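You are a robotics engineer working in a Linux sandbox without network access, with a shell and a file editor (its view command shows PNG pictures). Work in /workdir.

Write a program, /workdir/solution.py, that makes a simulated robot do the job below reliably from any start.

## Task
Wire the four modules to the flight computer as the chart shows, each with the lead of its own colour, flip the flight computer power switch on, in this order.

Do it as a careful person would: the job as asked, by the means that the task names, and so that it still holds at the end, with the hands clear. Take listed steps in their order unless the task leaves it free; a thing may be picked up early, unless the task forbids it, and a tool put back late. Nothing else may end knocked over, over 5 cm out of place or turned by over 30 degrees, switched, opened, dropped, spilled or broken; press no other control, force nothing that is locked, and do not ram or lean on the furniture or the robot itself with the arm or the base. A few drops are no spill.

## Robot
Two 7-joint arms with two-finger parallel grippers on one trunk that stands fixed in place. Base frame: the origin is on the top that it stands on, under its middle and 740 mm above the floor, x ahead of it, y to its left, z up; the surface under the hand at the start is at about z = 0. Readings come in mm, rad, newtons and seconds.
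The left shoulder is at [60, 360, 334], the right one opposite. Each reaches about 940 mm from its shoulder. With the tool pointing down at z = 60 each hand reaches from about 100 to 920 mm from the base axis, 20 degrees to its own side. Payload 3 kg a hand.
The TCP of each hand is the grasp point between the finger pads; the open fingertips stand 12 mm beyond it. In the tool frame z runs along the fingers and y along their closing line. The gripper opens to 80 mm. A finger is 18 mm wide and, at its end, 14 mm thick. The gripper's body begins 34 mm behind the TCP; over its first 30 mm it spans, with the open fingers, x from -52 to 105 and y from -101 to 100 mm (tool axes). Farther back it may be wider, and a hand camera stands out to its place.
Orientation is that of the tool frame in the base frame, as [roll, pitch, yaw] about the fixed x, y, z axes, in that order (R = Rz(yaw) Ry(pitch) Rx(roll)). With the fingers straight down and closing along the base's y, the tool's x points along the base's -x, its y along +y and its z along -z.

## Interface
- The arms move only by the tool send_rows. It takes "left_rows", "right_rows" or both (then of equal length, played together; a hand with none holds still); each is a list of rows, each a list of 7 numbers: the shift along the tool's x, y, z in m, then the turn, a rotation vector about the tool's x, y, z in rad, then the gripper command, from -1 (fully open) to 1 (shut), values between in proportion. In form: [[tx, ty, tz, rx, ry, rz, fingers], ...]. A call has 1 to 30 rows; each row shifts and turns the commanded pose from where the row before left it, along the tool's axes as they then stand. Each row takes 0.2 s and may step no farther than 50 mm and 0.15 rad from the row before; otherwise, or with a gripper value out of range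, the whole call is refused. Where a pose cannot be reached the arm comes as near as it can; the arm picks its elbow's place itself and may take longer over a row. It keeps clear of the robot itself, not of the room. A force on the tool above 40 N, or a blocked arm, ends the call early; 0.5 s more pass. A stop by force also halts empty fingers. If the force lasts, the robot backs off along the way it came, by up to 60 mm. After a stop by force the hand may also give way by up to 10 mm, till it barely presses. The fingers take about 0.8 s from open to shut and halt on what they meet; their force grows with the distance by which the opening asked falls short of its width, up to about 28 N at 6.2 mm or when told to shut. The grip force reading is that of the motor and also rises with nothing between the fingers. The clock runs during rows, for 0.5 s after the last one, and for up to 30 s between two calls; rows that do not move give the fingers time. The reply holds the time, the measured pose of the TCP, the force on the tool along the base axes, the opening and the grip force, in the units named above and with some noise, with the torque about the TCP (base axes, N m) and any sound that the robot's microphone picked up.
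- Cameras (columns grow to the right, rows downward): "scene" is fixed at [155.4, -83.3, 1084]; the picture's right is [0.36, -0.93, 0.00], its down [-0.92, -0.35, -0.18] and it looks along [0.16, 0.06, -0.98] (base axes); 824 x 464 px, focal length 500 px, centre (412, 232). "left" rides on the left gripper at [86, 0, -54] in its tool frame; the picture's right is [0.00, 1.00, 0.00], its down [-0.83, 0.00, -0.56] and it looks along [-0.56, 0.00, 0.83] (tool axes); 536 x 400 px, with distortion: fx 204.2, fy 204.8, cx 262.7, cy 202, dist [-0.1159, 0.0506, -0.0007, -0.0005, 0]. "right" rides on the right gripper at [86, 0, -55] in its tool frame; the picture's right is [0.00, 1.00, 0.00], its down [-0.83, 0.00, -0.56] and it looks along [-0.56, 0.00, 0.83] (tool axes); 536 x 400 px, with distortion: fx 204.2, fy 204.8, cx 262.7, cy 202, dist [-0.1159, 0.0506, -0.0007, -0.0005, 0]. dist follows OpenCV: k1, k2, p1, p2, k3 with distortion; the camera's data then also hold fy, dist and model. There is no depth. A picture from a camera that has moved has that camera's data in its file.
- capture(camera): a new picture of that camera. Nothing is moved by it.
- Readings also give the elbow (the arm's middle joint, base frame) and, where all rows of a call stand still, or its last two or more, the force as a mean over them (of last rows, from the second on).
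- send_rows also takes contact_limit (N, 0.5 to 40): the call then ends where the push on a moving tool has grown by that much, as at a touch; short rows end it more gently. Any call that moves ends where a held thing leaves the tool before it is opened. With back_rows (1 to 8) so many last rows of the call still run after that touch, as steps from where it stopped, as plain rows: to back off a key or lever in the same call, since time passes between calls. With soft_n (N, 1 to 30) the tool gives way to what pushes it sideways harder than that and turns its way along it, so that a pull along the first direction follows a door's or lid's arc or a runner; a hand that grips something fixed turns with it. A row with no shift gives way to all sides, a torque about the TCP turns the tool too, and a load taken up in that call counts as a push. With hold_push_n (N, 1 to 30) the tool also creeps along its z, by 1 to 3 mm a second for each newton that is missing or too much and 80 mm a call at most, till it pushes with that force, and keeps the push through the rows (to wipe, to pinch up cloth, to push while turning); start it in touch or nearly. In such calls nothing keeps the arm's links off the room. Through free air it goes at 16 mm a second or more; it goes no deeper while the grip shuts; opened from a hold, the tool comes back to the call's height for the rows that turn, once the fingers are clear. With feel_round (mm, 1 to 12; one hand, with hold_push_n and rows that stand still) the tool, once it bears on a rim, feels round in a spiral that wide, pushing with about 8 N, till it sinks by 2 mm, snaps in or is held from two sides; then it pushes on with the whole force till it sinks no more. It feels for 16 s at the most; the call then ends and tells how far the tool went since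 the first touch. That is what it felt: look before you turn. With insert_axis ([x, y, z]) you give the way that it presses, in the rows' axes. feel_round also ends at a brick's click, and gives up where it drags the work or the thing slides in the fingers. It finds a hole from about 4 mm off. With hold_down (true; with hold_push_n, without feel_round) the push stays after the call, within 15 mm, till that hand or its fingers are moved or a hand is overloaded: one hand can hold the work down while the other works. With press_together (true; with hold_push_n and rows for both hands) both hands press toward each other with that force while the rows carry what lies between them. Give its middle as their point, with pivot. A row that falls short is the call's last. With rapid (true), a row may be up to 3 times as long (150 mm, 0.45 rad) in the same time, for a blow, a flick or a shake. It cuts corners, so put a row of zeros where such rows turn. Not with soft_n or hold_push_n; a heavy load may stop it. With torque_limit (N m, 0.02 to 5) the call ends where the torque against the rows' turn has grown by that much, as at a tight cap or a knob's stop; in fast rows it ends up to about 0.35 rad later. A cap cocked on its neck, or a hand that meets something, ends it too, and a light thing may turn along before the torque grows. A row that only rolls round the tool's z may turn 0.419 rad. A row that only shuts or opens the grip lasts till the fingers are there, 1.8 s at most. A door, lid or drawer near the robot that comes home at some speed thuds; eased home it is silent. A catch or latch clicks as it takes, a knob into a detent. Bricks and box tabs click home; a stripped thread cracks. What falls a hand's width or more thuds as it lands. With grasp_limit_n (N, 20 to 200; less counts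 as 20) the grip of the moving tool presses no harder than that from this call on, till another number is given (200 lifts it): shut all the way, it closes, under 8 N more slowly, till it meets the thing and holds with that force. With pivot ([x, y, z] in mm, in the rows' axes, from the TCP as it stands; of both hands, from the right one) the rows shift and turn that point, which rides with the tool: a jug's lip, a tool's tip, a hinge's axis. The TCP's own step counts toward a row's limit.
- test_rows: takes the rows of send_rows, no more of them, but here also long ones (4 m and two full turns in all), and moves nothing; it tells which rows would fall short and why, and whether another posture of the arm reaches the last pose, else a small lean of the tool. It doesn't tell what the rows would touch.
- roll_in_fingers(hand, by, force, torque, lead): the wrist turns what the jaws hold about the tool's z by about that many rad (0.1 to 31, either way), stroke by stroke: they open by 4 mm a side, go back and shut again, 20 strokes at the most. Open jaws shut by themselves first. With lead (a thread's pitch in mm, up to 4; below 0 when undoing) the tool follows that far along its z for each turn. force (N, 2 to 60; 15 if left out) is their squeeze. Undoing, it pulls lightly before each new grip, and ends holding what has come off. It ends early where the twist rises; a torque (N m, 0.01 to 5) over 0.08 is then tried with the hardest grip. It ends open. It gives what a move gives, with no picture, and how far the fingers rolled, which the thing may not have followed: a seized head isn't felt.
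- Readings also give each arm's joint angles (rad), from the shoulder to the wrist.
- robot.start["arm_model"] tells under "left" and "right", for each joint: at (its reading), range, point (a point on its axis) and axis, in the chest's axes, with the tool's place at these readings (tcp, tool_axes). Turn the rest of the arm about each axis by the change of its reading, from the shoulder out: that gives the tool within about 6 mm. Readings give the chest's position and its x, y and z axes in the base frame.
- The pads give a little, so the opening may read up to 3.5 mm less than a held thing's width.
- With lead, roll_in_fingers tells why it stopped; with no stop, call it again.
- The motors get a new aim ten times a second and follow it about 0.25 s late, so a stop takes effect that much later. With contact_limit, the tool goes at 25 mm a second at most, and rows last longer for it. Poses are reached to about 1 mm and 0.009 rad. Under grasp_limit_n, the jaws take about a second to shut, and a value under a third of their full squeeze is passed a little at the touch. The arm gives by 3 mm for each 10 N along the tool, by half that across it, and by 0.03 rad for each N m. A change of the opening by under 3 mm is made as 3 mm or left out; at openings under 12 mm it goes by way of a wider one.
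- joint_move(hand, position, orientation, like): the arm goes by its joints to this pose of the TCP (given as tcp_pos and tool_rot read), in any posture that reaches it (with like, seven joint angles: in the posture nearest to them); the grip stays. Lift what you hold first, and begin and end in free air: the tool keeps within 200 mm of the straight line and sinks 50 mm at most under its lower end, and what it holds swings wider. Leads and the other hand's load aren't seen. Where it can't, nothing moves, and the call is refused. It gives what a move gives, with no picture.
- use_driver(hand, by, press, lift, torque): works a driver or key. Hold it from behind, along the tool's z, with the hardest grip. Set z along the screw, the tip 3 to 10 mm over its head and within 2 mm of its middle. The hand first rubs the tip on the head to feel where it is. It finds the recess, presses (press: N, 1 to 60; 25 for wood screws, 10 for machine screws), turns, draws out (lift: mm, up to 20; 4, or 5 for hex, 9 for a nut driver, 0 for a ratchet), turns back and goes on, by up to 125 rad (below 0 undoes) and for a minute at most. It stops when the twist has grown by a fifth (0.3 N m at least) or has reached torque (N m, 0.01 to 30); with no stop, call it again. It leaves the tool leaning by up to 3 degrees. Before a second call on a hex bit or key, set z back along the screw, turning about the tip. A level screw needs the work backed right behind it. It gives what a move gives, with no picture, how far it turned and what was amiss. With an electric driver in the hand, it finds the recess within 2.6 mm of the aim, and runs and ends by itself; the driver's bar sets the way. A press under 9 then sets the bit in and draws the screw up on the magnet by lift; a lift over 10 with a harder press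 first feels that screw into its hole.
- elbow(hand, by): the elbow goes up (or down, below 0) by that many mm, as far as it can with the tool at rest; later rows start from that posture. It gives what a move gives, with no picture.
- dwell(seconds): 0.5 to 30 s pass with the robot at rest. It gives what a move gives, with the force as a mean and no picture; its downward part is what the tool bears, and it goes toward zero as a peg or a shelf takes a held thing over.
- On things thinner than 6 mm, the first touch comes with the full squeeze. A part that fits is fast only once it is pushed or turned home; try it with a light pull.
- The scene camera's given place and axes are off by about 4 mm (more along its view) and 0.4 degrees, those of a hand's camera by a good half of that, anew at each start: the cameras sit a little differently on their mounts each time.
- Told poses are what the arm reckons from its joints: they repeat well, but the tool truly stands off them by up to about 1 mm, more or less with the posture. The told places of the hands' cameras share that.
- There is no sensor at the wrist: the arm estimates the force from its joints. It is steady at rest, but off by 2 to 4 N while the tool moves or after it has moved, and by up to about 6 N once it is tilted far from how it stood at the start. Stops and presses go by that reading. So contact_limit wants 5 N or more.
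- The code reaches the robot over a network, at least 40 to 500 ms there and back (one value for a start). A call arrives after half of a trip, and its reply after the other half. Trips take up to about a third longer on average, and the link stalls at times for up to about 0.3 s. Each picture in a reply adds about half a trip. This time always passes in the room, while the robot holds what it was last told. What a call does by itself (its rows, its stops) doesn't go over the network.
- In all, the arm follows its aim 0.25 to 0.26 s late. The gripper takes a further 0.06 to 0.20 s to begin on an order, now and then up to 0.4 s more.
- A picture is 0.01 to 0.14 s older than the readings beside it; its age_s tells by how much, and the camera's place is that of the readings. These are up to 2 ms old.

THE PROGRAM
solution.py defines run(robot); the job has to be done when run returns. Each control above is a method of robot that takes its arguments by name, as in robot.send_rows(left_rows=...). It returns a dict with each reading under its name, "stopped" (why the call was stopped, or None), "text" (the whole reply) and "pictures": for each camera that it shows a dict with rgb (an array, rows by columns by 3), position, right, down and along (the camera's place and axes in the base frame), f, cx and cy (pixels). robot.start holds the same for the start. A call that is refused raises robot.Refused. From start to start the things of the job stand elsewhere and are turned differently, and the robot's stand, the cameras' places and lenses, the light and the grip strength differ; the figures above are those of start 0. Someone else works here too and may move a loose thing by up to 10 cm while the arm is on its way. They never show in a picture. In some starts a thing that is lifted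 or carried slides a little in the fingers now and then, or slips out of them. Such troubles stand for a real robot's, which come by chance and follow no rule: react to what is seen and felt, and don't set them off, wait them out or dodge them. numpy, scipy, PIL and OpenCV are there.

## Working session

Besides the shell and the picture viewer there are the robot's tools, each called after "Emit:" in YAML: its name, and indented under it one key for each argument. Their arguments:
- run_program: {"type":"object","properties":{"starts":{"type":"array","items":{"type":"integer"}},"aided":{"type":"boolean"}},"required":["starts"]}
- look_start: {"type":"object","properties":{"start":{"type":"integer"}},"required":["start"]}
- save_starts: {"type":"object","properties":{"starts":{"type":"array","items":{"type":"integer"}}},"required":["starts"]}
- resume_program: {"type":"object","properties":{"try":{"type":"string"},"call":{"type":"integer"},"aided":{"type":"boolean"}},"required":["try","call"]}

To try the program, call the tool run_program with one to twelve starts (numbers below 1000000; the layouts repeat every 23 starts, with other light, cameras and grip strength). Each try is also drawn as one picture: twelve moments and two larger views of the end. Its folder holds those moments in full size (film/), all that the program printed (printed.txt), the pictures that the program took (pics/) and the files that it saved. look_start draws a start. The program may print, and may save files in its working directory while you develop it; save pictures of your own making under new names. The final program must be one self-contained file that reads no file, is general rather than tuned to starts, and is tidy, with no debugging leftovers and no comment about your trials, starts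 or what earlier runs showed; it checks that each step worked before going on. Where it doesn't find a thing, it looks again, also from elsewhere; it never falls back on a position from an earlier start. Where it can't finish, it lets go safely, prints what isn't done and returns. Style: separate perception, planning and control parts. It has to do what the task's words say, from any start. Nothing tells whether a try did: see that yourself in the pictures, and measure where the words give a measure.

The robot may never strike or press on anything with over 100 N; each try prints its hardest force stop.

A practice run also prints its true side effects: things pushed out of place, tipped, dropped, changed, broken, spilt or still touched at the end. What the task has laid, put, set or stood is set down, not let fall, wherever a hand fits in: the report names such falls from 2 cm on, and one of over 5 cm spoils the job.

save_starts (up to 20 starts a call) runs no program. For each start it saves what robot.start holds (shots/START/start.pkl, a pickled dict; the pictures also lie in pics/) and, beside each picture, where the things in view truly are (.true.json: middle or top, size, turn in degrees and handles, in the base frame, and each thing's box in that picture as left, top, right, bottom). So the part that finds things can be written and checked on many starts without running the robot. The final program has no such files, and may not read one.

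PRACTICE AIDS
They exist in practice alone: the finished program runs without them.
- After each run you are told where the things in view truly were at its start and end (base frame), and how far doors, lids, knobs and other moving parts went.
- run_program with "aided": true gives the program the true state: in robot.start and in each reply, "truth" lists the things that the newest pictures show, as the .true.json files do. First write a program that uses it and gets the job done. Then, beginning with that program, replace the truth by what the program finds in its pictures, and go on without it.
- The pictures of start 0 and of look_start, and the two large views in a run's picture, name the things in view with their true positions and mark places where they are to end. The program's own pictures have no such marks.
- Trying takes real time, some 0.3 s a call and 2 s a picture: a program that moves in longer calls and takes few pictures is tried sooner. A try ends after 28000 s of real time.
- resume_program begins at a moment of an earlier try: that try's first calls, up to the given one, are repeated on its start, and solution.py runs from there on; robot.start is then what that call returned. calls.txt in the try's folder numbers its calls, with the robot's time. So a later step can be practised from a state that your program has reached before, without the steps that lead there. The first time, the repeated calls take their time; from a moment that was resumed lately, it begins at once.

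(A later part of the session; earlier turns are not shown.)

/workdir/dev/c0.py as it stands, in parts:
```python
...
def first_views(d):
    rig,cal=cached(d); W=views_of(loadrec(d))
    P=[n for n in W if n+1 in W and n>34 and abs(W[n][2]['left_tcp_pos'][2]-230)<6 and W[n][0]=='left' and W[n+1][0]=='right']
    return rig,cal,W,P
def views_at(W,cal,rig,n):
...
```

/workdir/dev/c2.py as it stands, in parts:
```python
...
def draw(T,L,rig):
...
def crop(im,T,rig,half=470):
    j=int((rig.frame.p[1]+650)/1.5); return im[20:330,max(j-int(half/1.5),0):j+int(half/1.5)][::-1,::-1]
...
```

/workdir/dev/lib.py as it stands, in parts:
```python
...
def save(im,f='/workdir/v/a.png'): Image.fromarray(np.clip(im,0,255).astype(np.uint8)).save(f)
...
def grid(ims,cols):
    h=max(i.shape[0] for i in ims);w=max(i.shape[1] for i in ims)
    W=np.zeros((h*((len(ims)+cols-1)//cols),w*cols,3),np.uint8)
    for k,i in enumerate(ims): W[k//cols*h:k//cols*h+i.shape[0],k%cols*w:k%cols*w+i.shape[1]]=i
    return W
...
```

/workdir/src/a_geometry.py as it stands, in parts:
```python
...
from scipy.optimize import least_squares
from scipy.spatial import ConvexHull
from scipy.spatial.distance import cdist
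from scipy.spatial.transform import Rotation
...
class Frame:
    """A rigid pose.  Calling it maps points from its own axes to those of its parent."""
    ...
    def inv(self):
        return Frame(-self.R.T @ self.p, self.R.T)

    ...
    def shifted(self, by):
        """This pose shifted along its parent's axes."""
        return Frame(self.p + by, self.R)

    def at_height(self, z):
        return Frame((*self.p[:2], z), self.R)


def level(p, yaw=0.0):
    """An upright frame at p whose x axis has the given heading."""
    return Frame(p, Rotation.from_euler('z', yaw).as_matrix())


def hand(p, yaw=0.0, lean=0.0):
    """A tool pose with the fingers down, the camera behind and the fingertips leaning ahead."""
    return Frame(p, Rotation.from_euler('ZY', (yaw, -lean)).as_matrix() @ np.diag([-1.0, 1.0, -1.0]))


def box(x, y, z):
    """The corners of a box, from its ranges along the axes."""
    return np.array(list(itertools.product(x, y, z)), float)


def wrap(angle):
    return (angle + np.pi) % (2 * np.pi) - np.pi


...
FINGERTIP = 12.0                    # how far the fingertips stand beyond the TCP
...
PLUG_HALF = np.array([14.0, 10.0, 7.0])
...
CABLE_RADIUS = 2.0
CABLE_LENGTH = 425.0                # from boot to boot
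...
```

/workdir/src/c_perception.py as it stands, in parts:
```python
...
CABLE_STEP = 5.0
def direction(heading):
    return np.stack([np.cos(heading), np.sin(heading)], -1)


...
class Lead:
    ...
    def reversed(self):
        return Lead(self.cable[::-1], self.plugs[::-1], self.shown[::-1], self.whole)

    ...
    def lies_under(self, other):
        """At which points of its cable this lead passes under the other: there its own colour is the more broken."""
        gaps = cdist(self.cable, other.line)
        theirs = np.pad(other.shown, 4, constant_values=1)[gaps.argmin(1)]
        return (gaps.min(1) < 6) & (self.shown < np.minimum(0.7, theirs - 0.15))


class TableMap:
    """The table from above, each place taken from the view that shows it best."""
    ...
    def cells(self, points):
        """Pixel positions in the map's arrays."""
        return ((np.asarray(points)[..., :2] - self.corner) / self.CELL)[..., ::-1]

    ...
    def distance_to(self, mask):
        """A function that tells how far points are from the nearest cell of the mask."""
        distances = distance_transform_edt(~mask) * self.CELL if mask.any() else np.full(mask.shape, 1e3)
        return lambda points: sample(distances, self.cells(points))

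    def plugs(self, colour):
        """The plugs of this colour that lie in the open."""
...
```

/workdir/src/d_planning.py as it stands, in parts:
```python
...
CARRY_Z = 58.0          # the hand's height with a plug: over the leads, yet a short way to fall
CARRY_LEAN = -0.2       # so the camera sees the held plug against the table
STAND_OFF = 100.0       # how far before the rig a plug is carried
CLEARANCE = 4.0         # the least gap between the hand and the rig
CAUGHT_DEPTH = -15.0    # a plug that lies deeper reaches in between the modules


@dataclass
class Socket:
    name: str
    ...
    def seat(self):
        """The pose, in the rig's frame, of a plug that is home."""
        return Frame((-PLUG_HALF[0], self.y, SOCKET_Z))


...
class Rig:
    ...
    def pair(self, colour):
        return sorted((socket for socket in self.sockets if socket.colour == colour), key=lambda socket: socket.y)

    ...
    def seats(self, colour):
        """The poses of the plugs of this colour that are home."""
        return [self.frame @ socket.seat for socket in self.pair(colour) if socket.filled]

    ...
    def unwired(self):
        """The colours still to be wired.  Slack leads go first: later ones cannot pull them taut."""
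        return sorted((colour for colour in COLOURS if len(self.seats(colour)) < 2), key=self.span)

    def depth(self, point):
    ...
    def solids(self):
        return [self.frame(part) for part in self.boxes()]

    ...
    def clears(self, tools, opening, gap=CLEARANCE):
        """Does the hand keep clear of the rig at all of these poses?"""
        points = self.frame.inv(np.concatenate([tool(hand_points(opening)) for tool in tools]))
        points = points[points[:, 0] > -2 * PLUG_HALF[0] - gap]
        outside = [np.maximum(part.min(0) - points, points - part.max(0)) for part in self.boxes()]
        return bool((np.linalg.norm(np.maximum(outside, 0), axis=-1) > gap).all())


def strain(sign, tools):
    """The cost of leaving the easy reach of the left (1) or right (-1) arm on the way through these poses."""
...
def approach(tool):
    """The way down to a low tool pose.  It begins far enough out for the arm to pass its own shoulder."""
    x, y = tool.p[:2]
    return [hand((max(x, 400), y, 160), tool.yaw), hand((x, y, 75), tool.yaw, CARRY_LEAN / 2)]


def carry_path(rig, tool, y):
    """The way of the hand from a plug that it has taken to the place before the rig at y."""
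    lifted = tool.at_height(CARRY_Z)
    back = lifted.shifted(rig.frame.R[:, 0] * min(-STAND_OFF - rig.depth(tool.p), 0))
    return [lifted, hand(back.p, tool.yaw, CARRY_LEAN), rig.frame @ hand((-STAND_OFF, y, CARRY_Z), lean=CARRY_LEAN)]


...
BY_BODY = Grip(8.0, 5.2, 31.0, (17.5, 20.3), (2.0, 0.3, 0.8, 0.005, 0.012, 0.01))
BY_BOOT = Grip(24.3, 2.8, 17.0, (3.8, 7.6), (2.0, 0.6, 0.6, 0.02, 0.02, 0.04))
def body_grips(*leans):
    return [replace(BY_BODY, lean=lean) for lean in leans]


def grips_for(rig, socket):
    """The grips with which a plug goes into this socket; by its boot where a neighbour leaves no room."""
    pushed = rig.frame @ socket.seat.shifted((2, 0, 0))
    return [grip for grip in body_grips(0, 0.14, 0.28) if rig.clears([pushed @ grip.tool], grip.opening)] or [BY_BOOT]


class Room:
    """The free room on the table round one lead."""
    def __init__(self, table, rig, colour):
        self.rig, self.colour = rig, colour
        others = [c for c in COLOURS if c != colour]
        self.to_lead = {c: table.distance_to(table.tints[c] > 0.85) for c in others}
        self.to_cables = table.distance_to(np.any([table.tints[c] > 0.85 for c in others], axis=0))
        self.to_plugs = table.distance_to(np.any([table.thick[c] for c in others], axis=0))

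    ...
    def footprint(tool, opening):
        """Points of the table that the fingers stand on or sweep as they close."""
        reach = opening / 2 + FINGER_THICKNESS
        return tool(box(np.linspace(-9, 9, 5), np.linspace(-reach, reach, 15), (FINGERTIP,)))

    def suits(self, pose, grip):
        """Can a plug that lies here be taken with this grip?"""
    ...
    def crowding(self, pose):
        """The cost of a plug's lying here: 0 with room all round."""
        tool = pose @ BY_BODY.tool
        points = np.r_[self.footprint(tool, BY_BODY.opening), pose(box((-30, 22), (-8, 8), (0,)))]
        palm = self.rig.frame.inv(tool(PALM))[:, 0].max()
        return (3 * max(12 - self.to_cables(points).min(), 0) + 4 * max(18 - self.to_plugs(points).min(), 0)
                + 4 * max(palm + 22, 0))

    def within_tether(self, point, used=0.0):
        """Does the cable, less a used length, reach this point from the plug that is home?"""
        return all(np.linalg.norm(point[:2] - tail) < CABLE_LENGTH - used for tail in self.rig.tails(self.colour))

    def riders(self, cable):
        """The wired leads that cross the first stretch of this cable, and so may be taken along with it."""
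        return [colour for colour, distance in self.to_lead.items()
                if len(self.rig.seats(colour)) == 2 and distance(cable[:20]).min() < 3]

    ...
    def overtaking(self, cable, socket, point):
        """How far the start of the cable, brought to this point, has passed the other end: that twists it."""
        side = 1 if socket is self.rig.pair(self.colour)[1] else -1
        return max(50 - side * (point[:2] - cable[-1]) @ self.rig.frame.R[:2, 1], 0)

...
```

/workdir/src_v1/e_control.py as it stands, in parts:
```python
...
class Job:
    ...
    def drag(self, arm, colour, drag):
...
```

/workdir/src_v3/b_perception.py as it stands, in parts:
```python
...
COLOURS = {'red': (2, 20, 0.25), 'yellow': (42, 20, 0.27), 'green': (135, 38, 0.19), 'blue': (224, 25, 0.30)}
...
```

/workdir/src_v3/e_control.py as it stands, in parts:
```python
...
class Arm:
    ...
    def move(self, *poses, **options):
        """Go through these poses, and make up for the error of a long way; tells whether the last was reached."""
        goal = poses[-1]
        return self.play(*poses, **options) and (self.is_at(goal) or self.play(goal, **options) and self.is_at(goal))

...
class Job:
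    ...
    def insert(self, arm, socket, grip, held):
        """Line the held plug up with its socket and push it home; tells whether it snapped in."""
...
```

View /workdir/v/a.png

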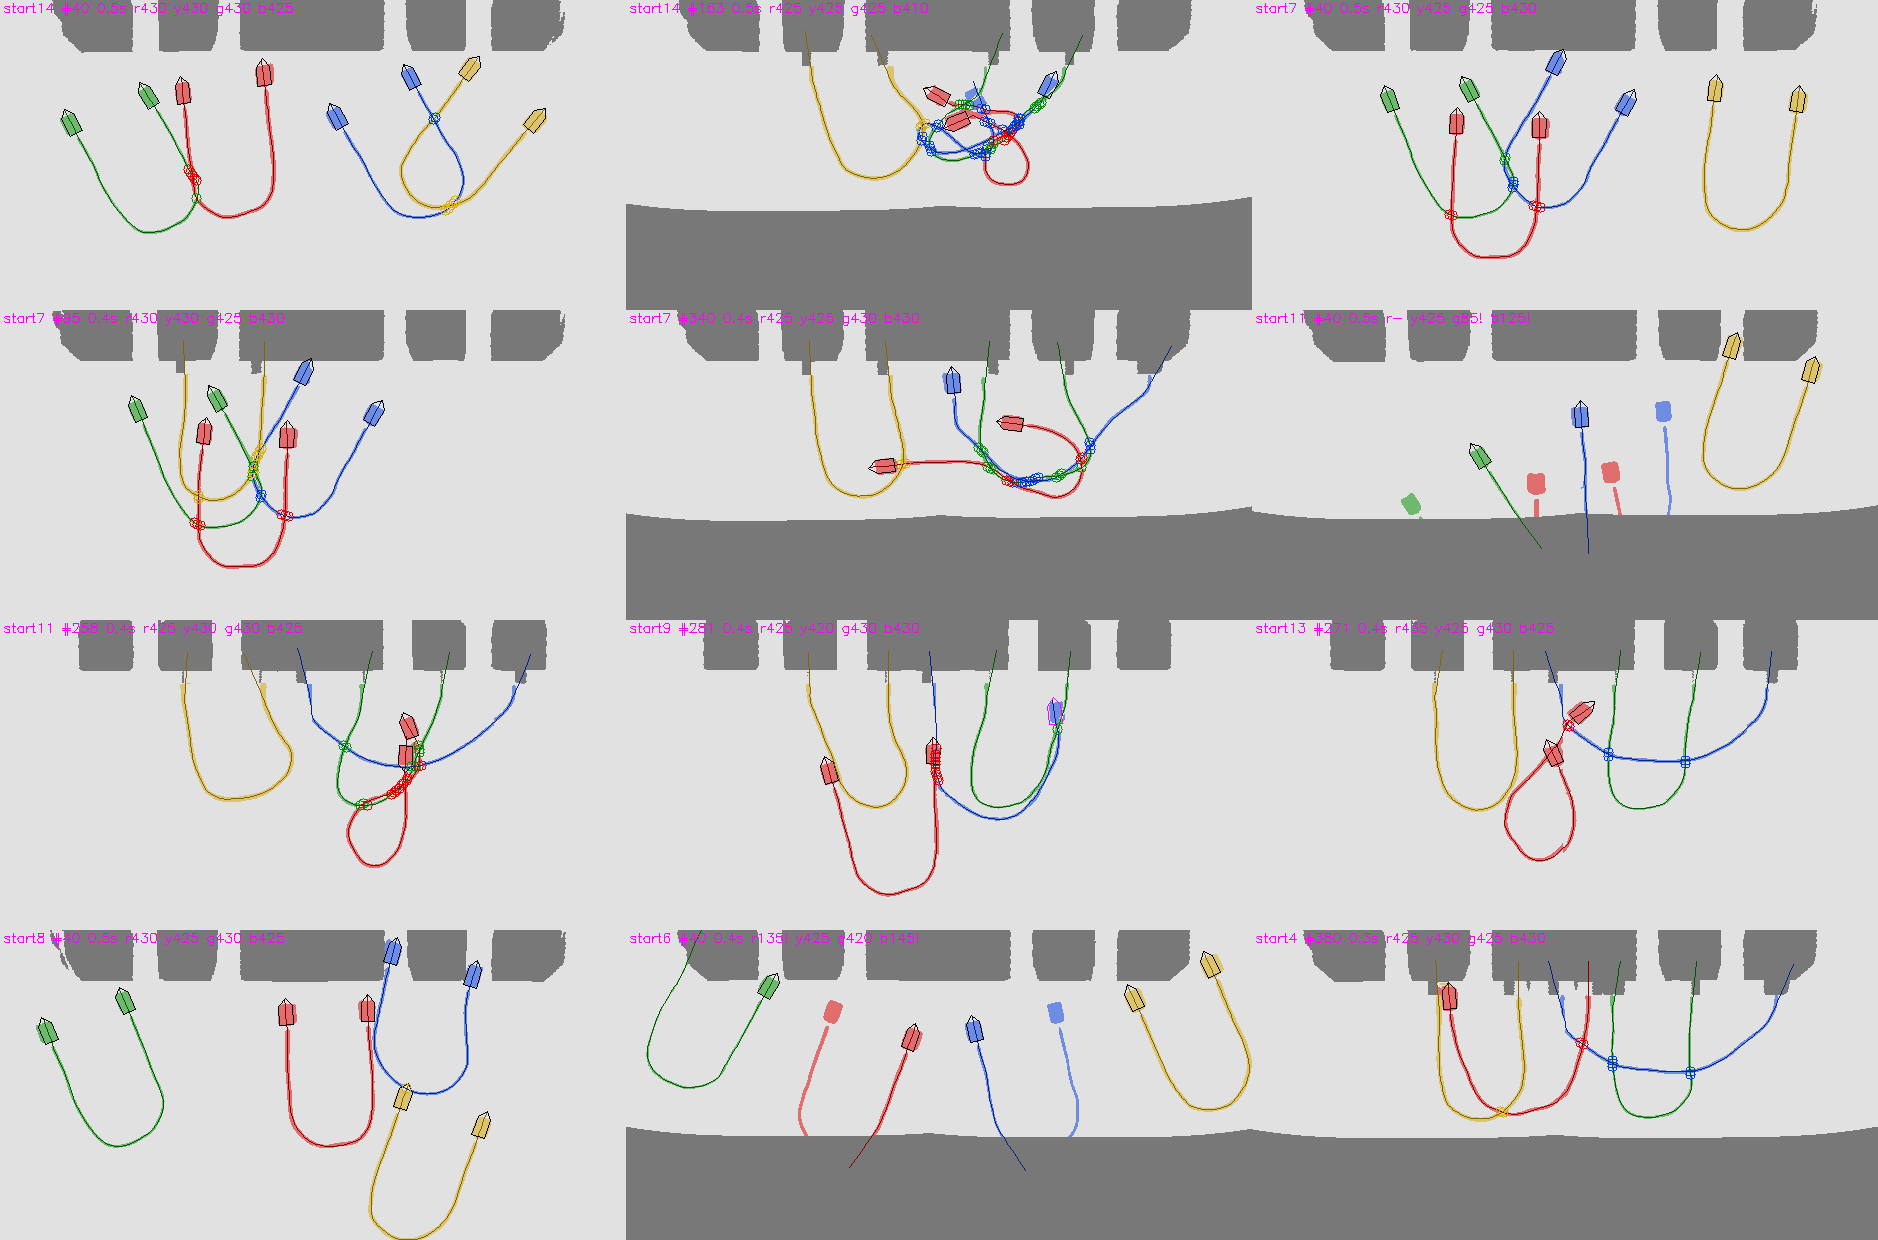

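```bash
cd /workdir && python3 - <<'E'
s=open('/workdir/src/d_planning.py').read()
def sub(a,b):
    global s
    assert s.count(a)==1,(s.count(a),a); s=s.replace(a,b)
sub('''        """The colours still to be wired.  Slack leads go first: later ones cannot pull them taut."""
        return sorted((colour for colour in COLOURS if len(self.seats(colour)) < 2), key=self.span)
''','''        """The colours still to be wired.  Taut leads go first: they end close to the rig, out of the way."""
        return sorted((colour for colour in COLOURS if len(self.seats(colour)) < 2), key=self.span, reverse=True)
''')
a=s.index('def carry_path('); b=s.index('@dataclass\nclass Grip:')
s=s[:a]+'''def lift_path(rig, tool):
    """The way of the hand up from a plug that it has taken, and back from the rig."""
    lifted = tool.at_height(CARRY_Z)
    back = lifted.shifted(rig.frame.R[:, 0] * min(-STAND_OFF - rig.depth(tool.p), 0))
    return [lifted, hand(back.p, tool.yaw, CARRY_LEAN)]


def carry_path(rig, tool, y):
    """The way on to the place before the rig at y.  A long one tows the other plug, so it goes behind the wired leads."""
    start = rig.frame.inv(tool.p)[1]
    places = [(-STAND_OFF, y)]
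    if abs(y - start) > 330 and any(s.filled and (s.y - y) * (s.y - start) < 0 for s in rig.sockets):
        places.insert(0, (-2 * STAND_OFF, 0.4 * start + 0.6 * y))
    return lift_path(rig, tool) + [rig.frame @ hand((*place, CARRY_Z), lean=CARRY_LEAN) for place in places]


'''+s[b:]
sub('''        self.to_lead = {c: table.distance_to(table.tints[c] > 0.85) for c in others}
''','')
a=s.index('    def riders(self, cable):')
s=s[:a]+'''    def overtaking(self, lead, socket, point):
        """How far the start of the lead, brought to this point, has passed its other end: that twists it."""
        side = 1 if socket is self.rig.pair(self.colour)[1] else -1
        return np.maximum(50 - side * (point[..., :2] - lead.cable[-1]) @ self.rig.frame.R[:2, 1], 0)

    def unfitness(self, spot, grip):
        """The cost of setting a plug down here.  Its cable turns it, so it has to suit at the headings nearby too."""
        return self.crowding(spot) + 40 * sum(not self.suits(spot @ level((0, 0, 0), yaw), grip) for yaw in (-0.5, 0, 0.5))

    def spot(self, socket, used):
        """A free place near this socket to set a plug down, from where an arm can put it in."""
        frame, grip = self.rig.frame, grips_for(self.rig, socket)[0]
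        spots = [frame @ Frame((x, socket.y + y, PLUG_HALF[2]))
                 for x in np.arange(-236, -65, 12) for y in np.arange(-144, 145, 12)]

        def cost(spot):
            tools = [spot @ grip.tool, approach(spot @ grip.tool)[-1], frame @ socket.seat @ grip.tool]
            return (0.25 * np.linalg.norm(spot.p - frame((-90, socket.y, 0))) + min(strain(sign, tools) for sign in (1, -1))
                    + 1e3 * (not self.within_tether(spot.p, 50))
                    + 80 * sum(np.linalg.norm(spot.p - old.p) < 30 for old in used))

        best = sorted(spots, key=lambda spot: cost(spot) + self.crowding(spot))[:60]
        return min(best, key=lambda spot: cost(spot) + self.unfitness(spot, grip))


def crossings(lines, other):
    """How often each of the lines crosses the other one."""
    def straddles(a, b):
        normals = np.diff(a, axis=-2)[..., ::-1] * (1, -1)
        sides = normals @ np.swapaxes(b, -1, -2) > (normals * a[..., :-1, :]).sum(-1, keepdims=True)
        return sides[..., 1:] != sides[..., :-1]

    return (straddles(lines, other) & np.swapaxes(straddles(other, lines), -1, -2)).sum((-1, -2))


class Layout:
    """How the loose leads, given in the order of their wiring, are in each other's way.

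    A lead that is pulled from under another takes that along or pulls its plugs out.  So the leads are
    first laid apart, the uppermost first, and none is left where an earlier one will come to lie."""
    MARGIN = 35.0

    def __init__(self, rig, leads):
        self.rig, self.leads = rig, leads

    def sweep(self, colour):
        """The part of the table that a lead passes over as it is wired, as the half-planes that bound it."""
        low, high = (socket.y for socket in self.rig.pair(colour))
        sag, angles = 0.44 * np.sqrt(max(CABLE_LENGTH ** 2 - (high - low) ** 2, 0)), np.linspace(0, np.pi, 9)
        bow = np.c_[-38 - sag * np.sin(angles), (high + low + (high - low + 20) * np.cos(angles)) / 2, 0 * angles]
        corners = self.rig.frame(np.r_[bow, bow * (0, 1, 0)])[:, :2]
        return ConvexHull(np.r_[corners, self.leads[colour].line]).equations

    def mess(self, colour, lines):
        """The cost of this lead's lying along each of these lines."""
        own, order = self.leads[colour], list(self.leads)
        lines = lines[:, np.linspace(0, lines.shape[1] - 1, 32).round().astype(int)]
        local = (lines - self.rig.frame.p[:2]) @ self.rig.frame.R[:2, :2]
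        cost = 2 * np.maximum(np.abs(local[..., 1]) - 550, 0).max(1) + 0.5 * np.maximum(-340 - local[..., 0], 0).max(1)
        depth = np.zeros(lines.shape[:2])
        for other_colour, other in self.leads.items():
            if other_colour != colour:
                count = crossings(lines, other.line[::2])
                passes_under = np.count_nonzero(np.diff(own.lies_under(other).astype(int), prepend=0) > 0)
                count = np.where(count < min(passes_under, 2), count + 2, count)
                nearness = np.maximum(25 - KDTree(other.line).query(lines)[0], 0)
                cost += 150 * count + 0.4 * nearness.sum(1) + 2 * nearness[:, [1, -2]].sum(1)
            if order.index(other_colour) < order.index(colour):
                planes = self.sweep(other_colour)
                depth = np.maximum(depth, self.MARGIN - (lines @ planes[:, :2].T + planes[:, 2]).max(-1))
        return cost + 3 * np.minimum(depth, 80).max(1) + 0.25 * depth.sum(1)

    def free_part(self, colour, lead):
        """How many points of the lead's line come before it first passes under another lead; None if it never does."""
        under = [np.argmax(mask) for mask in (lead.lies_under(other) for c, other in self.leads.items() if c != colour)
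                 if mask.any()]
        return min(under) + 4 if under else None

    def gains(self, colour, lead, places):
        """How much less of a mess the lead is with its first plug moved to each of these places.

        Either the cable swings round a point of it, or, if it is free, the other plug follows in a second move."""
        line, free = lead.line, self.free_part(colour, lead)
        hinge = min(free or len(line), len(line) * 3 // 4)
        shifts = (places - lead.head)[:, None]
        swung = line + shifts * np.clip((hinge - np.arange(len(line))) / (hinge - 2), 0, 1)[:, None]
        span, span_now = (np.linalg.norm(p - line[hinge], axis=-1) for p in (places, lead.head))
        after = np.where((span > 0.6 * span_now) & (span < CABLE_STEP * hinge + 25), self.mess(colour, swung), np.inf)
        if free is None:
            after = np.minimum(after, self.mess(colour, line + shifts) + 100)
        return self.mess(colour, line[None]) - after


@dataclass
class Move:
    colour: str
    cost: float
    sign: int               # which arm
    tools: list             # the poses that it has to reach
    start: Frame


@dataclass
class Carry(Move):
    """Take a plug and put it into a socket; with no socket, or failing that, set it down on a spot."""
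    grip: Grip
    socket: Socket
    spot: Frame


@dataclass
class Drag(Move):
    """Pinch a cable and draw it along, and its plug with it."""
    end: Frame


def pairings(rig, lead, colour):
    """The lead as seen from each loose end, with that end's socket; the left end takes the left socket."""
    if rig.seats(colour):
        return [(lead.reversed(), socket) for socket in rig.pair(colour) if not socket.filled]
    return list(zip(sorted((lead, lead.reversed()), key=lambda lead: lead.cable[0] @ rig.frame.R[:2, 1]), rig.pair(colour)))


def takes(room, lead, grips):
    """Those of the grips with which the first plug of the lead can be taken."""
    plug = lead.plugs[0]
    return [grip for grip in grips if plug and not plug.on_side and room.suits(plug.level, grip)]


def plan_set_downs(room, lead, spots):
    """The ways to lay the lead's first plug on one of these spots, which come with their costs."""
    for grip, sign in itertools.product(takes(room, lead, body_grips(0, 0.28, -0.28)), (1, -1)):
        pose = lead.plugs[0].level
        there = approach(pose @ grip.tool) + [pose @ grip.tool] + lift_path(room.rig, pose @ grip.tool)
        moves = []
        for cost, spot in spots:
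            tools = there + [(spot @ grip.tool).at_height(CARRY_Z), spot @ grip.tool]
            cost += 100 + 30 * abs(grip.lean) + strain(sign, tools) + 1e3 * (not room.rig.clears(tools[-1:], grip.opening))
            moves.append(Carry(room.colour, cost, sign, tools, pose, grip, None, spot))
        yield from sorted(moves, key=lambda move: move.cost)[:1]


def plan_carries(room, lead, socket, done):
    """The ways to bring the lead's first plug to its socket, or else to a better place near that."""
    if not takes(room, lead, body_grips(0, 0.14, 0.28, -0.28) + [BY_BOOT]):
        return
    rig, pose = room.rig, lead.plugs[0].level
    spot = room.spot(socket, [pose] + [move.start for move in done if isinstance(move, Carry)])
    towing = 0.2 * max(np.linalg.norm(lead.cable[-1] - rig.frame((-STAND_OFF, socket.y, 0))[:2]) - 0.9 * CABLE_LENGTH, 0)
    yield from plan_set_downs(room, lead, [(towing, spot)])
    for grip, sign in itertools.product(takes(room, lead, grips_for(rig, socket)), (1, -1)):
        tool = pose @ grip.tool
        tools = approach(tool) + [tool] + carry_path(rig, tool, socket.y)
        tools += [rig.frame @ socket.seat.shifted((x, 0, 0)) @ grip.tool for x in (-25, 0)]
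        yield Carry(room.colour, towing + 30 * abs(grip.lean) + strain(sign, tools), sign, tools, pose, grip, socket, spot)


PINCH_OPENING = 18.0
PINCH_RELEASE = 45.0    # a bent cable stays wedged between fingers that open less
PINCH_Z = FINGERTIP + 0.6
DRAG_Z = 34.0


def trail(plug, start, end):
    """Where a plug comes to lie when its cable is drawn from start to end."""
    length = np.linalg.norm(plug - start)
    for point in np.linspace(start, end, 20):
        plug = point + (plug - point) * min(length / np.linalg.norm(plug - point), 1)
    return level((*plug, PLUG_HALF[2]), np.arctan2(*(plug - end)[::-1]))


def plan_pinches(room, cable):
    """The best places to pinch the cable near its start: their cost, index in the cable and tool pose."""
    pinches = []
    for k in range(3, min(len(cable) - 6, 50)):
        heading = np.arctan2(*(cable[k - 2] - cable[k + 2])[::-1])
        rest = np.r_[cable[:max(k - 6, 0)], cable[k + 7:]]
        choices = []
        for turn in (0, -0.35, 0.35, np.pi, np.pi - 0.35, np.pi + 0.35):
            tool = hand((*cable[k], PINCH_Z), heading + turn)
            fingers = room.footprint(tool, PINCH_OPENING)
            free = min(room.to_cables(fingers).min(), cdist(fingers[:, :2], rest).min() - CABLE_RADIUS)
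            if abs(tool.yaw) < 2.0 and free > 2 and room.rig.clears([tool], PINCH_OPENING, CLEARANCE + 3):
                cost = 1.5 * k + 12 * abs(np.sin(turn)) + 3 * max(8 - free, 0) + 3 * abs(tool.yaw)
                choices.append((cost, k, tool))
        if choices:
            pinches.append(min(choices, key=lambda pinch: pinch[0]))
    return sorted(pinches, key=lambda pinch: pinch[0])[:24:3]


def plan_drags(room, layout, lead, socket):
    """The ways to draw the lead's first plug into the open."""
    rig, plug = room.rig, lead.head
    turns = np.arange(-20, 21, 20) if rig.depth(plug) > CAUGHT_DEPTH else np.arange(-120, 121, 20)
    for cost, index, tool in plan_pinches(room, lead.cable):
        start, goals = tool.p[:2], []
        back = np.arctan2(*(start - plug)[::-1])
        for turn, way in itertools.product(np.radians(turns), range(40, 221, 20)):
            goal = start + way * direction(back + turn)
            lies = trail(plug, start, goal)
            last = hand((*goal, DRAG_Z), tool.yaw + np.clip(wrap(lies.yaw - back - np.pi), -0.8, 0.8))
            if (rig.depth(goal) > -320 and room.within_tether(goal, CABLE_STEP * index + 20)
                    and (rig.depth(goal) < -110 or rig.clears([last.at_height(PINCH_Z)], PINCH_RELEASE))):
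                goals.append((0.3 * way + 12 * wrap(lies.yaw - rig.frame.yaw) ** 2 + room.crowding(lies)
                              + 2 * max(30 - np.linalg.norm(lies.p[:2] - plug), 0)
                              + room.overtaking(lead, socket, goal), last))
        if not goals:
            continue
        weights = np.clip((index + 55 - np.arange(len(lead.line))) / 50, 0, 1)[:, None]
        mess = layout.mess(room.colour, np.array([lead.line + weights * (last.p[:2] - start) for _, last in goals]))
        mess -= layout.mess(room.colour, lead.line[None])
        goals = sorted(((extra + 0.3 * more, last) for (extra, last), more in zip(goals, mess)), key=lambda goal: goal[0])
        for sign in (1, -1):
            drags = []
            for extra, last in goals[:30]:
                tools = approach(tool) + [tool, tool.at_height(DRAG_Z), last, approach(last)[-1]]
                drags.append(Drag(room.colour, 170 + cost + extra + strain(sign, tools), sign, tools, tool, last))
            yield min(drags, key=lambda drag: drag.cost)


def plan_clearing(room, layout, lead, socket):
    """The spots where the lead's first plug is less in the way, with their costs, which lie below zero."""
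    frame = room.rig.frame
    spots = frame(box(np.arange(-265, -60, 20), np.arange(-540, 541, 20), (PLUG_HALF[2],)))
    apart = np.linalg.norm(spots[:, :2] - lead.reversed().head, axis=1)
    spots = spots[(room.overtaking(lead, socket, spots) == 0) & (apart > 70) & (apart < CABLE_LENGTH + 50)]
    if not len(spots):
        return []
    costs = 0.2 * np.linalg.norm(spots[:, :2] - lead.head, axis=1) - layout.gains(room.colour, lead, spots[:, :2])
    spots = [(costs[k], Frame(spots[k], frame.R)) for k in np.argsort(costs)[:80] if costs[k] < -WORTH_CLEARING]
    return [(cost + room.unfitness(spot, BY_BODY), spot) for cost, spot in spots]


def plan_moves(table, rig, leads, done):
    """All moves that bring the job on, the best first; the leads come in the order of their wiring.

    Leads are laid apart before the first of them is wired.  A plug between the modules is drawn out before
    another move can jam it there.  Of two ends, one that need not pass the other is put in first."""
    layout, ranked = Layout(rig, leads), []
    for place, (colour, whole_lead) in enumerate(leads.items()):
        room, ends = Room(table, rig, colour), pairings(rig, whole_lead, colour)
        caught = [rig.depth(lead.head) > CAUGHT_DEPTH for lead, _ in ends]
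        clearing = len(done) < MOST_CLEARING and len(ends) == 2 and whole_lead.whole
        spots = [plan_clearing(room, layout, lead, socket) if clearing else [] for lead, socket in ends]
        gains = [-min((cost for cost, _ in some), default=0) for some in spots]
        for (lead, socket), is_caught, own_spots, gain in zip(ends, caught, spots, gains):
            gain = max(gains) if is_caught else gain
            waits = 2000 * (any(caught) and not is_caught)
            drags = list(plan_drags(room, layout, lead, socket)) if place == 0 or gain > 0 else []
            if gain > 0:
                ranked += [(move.cost - 400 - 0.7 * gain + waits, move) for move in drags]
                ranked += [(move.cost - 400 + waits, move) for move in plan_set_downs(room, lead, own_spots)]
            if place == 0:
                waits += 600 * (room.overtaking(lead, socket, rig.frame(socket.seat.p)) > 0 and not is_caught)
                ranked += [(move.cost + waits, move) for move in drags + list(plan_carries(room, lead, socket, done))]

    def repeats(move):
        return sum(type(old) is type(move) and np.linalg.norm(old.start.p - move.start.p) < 8 for old in done)

    return [move for _, move in sorted(ranked, key=lambda entry: entry[0] + 300 * repeats(entry[1]))]
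'''
sub("CAUGHT_DEPTH = -15.0    # a plug that lies deeper reaches in between the modules\n","CAUGHT_DEPTH = -15.0    # a plug that lies deeper reaches in between the modules\nWORTH_CLEARING = 70.0   # the least gain for which a lead is laid aside\nMOST_CLEARING = 26      # after so many moves, the leads are wired as they lie\n")
open('/workdir/src/d_planning.py','w').write(s)
s=open('/workdir/src/a_geometry.py').read()
s=s.replace("from scipy.spatial import ConvexHull\n","from scipy.spatial import ConvexHull, KDTree\n")
open('/workdir/src/a_geometry.py','w').write(s)
E
cat > dev/t2.py <<'E'
exec(open('/workdir/dev/c2.py').read())
def show(m):
    return f"{m.colour[0]} {m.cost:.0f}{'LR'[m.sign<0]} {m.start.p[:2].round().astype(int).tolist()}/{np.degrees(m.start.yaw):.0f} "+((f"{m.socket.name if m.socket else m.spot.p[:2].round().tolist()} {m.grip.back:.0f}/{m.grip.lean}") if isinstance(m,Carry) else f"drag {m.end.p[:2].round().tolist()}")
ims=[]
for it in sys.argv[1:]:
    d,ns=it.split(':'); rig,cal,W,P=first_views(d)
    for k in map(int,ns.split(',')):
        n=P[k] if k<30 else max(p for p in P if p<=k)
        vs=views_at(W,cal,rig,n); T=TableMap(vs,rig.solids(),(30,565),(-650,650))
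        L={c:T.lead(c,rig.seats(c)) for c in rig.unwired()}; L={c:l for c,l in L.items() if l}
        t=time.time(); ms=plan_moves(T,rig,L,[]); lay=Layout(rig,L)
        print(d,n,'%.1fs'%(time.time()-t),len(ms),{c[0]:round(float(lay.mess(c,l.line[None])[0])) for c,l in L.items()},' | '.join(show(m) for m in ms[:4]))
        im=draw(T,L,rig); seen=set()
        for j,m in enumerate(ms):
            key=(m.colour,int(np.linalg.norm(L[m.colour].line[0]-m.start.p[:2])<np.linalg.norm(L[m.colour].line[-1]-m.start.p[:2])))
            if key in seen or len(seen)>3: continue
            seen.add(key); e=m.end.p if isinstance(m,Drag) else m.tools[-1].p
            cv2.arrowedLine(im,tuple(T.cells(m.start.p).astype(int).tolist()),tuple(T.cells(e).astype(int).tolist()),(255,0,255) if j==0 else (90,90,90),2 if j==0 else 1,tipLength=0.08)
        ims.append(lab(crop(im,T,rig,560),f'{d[4:]} #{n}'))
save(grid(ims,2))
E
python3 dev/t2.py 019_start14:0 019_start7:0 019_start8:0 019_start10:194 019_start12:0 019_start5:0
```

```text
019_start14 40 4.8s 164 {'r': 353, 'b': 493, 'y': 1071, 'g': 795} g -62R [378, 245]/31 [228.0, 280.0] 8/0 | r -56L [383, 194]/7 [328.0, 280.0] 8/-0.28 | g -54R [378, 245]/31 [228.0, 280.0] 8/0.28 | r -52R [383, 194]/7 [328.0, 280.0] 8/0
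019_start7 40 4.3s 160 {'r': 341, 'b': 1191, 'g': 1412, 'y': 343} y -204L [387, -177]/-6 [230.0, -150.0] 8/0 | y -196L [387, -177]/-6 [230.0, -150.0] 8/-0.28 | y -196L [387, -177]/-6 [230.0, -150.0] 8/0.28 | y -167R [387, -177]/-6 [230.0, -150.0] 8/-0.28
019_start8 40 4.4s 130 {'r': 56, 'b': 342, 'g': 314, 'y': 442} y -253L [269, -136]/-19 [189.0, -140.0] 8/0 | y -244L [269, -136]/-19 [189.0, -140.0] 8/0.28 | y -244L [269, -136]/-19 [189.0, -140.0] 8/-0.28 | y -196R [269, -136]/-19 [189.0, -100.0] 8/-0.28
019_start10 193 1.0s 26 {'r': 0, 'b': 427} r 52L [357, 46]/15 the red module 8/0.28 | r 61R [357, 46]/15 the red module 8/0.28 | r 108L [357, 46]/15 [362.0, 309.0] 8/-0.28 | r 124R [357, 46]/15 [362.0, 309.0] 8/0.28
019_start12 44 4.6s 136 {'r': 0, 'b': 0, 'y': 238, 'g': 238} g -109R [350, 260]/-11 [289.0, 300.0] 8/0 | y -106L [353, -275]/32 [289.0, -320.0] 8/0 | g -100R [350, 260]/-11 [289.0, 300.0] 8/0.28 | g -100R [350, 260]/-11 [289.0, 300.0] 8/-0.28
019_start5 40 3.6s 146 {'r': 173, 'b': 607, 'y': 352, 'g': 566} g -319L [376, 291]/12 [369.0, 480.0] 8/-0.28 | g -304L [376, 291]/12 [369.0, 480.0] 8/0 | g -259R [401, 169]/10 [209.0, 220.0] 8/0 | g -250R [401, 169]/10 [209.0, 220.0] 8/0.28
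```

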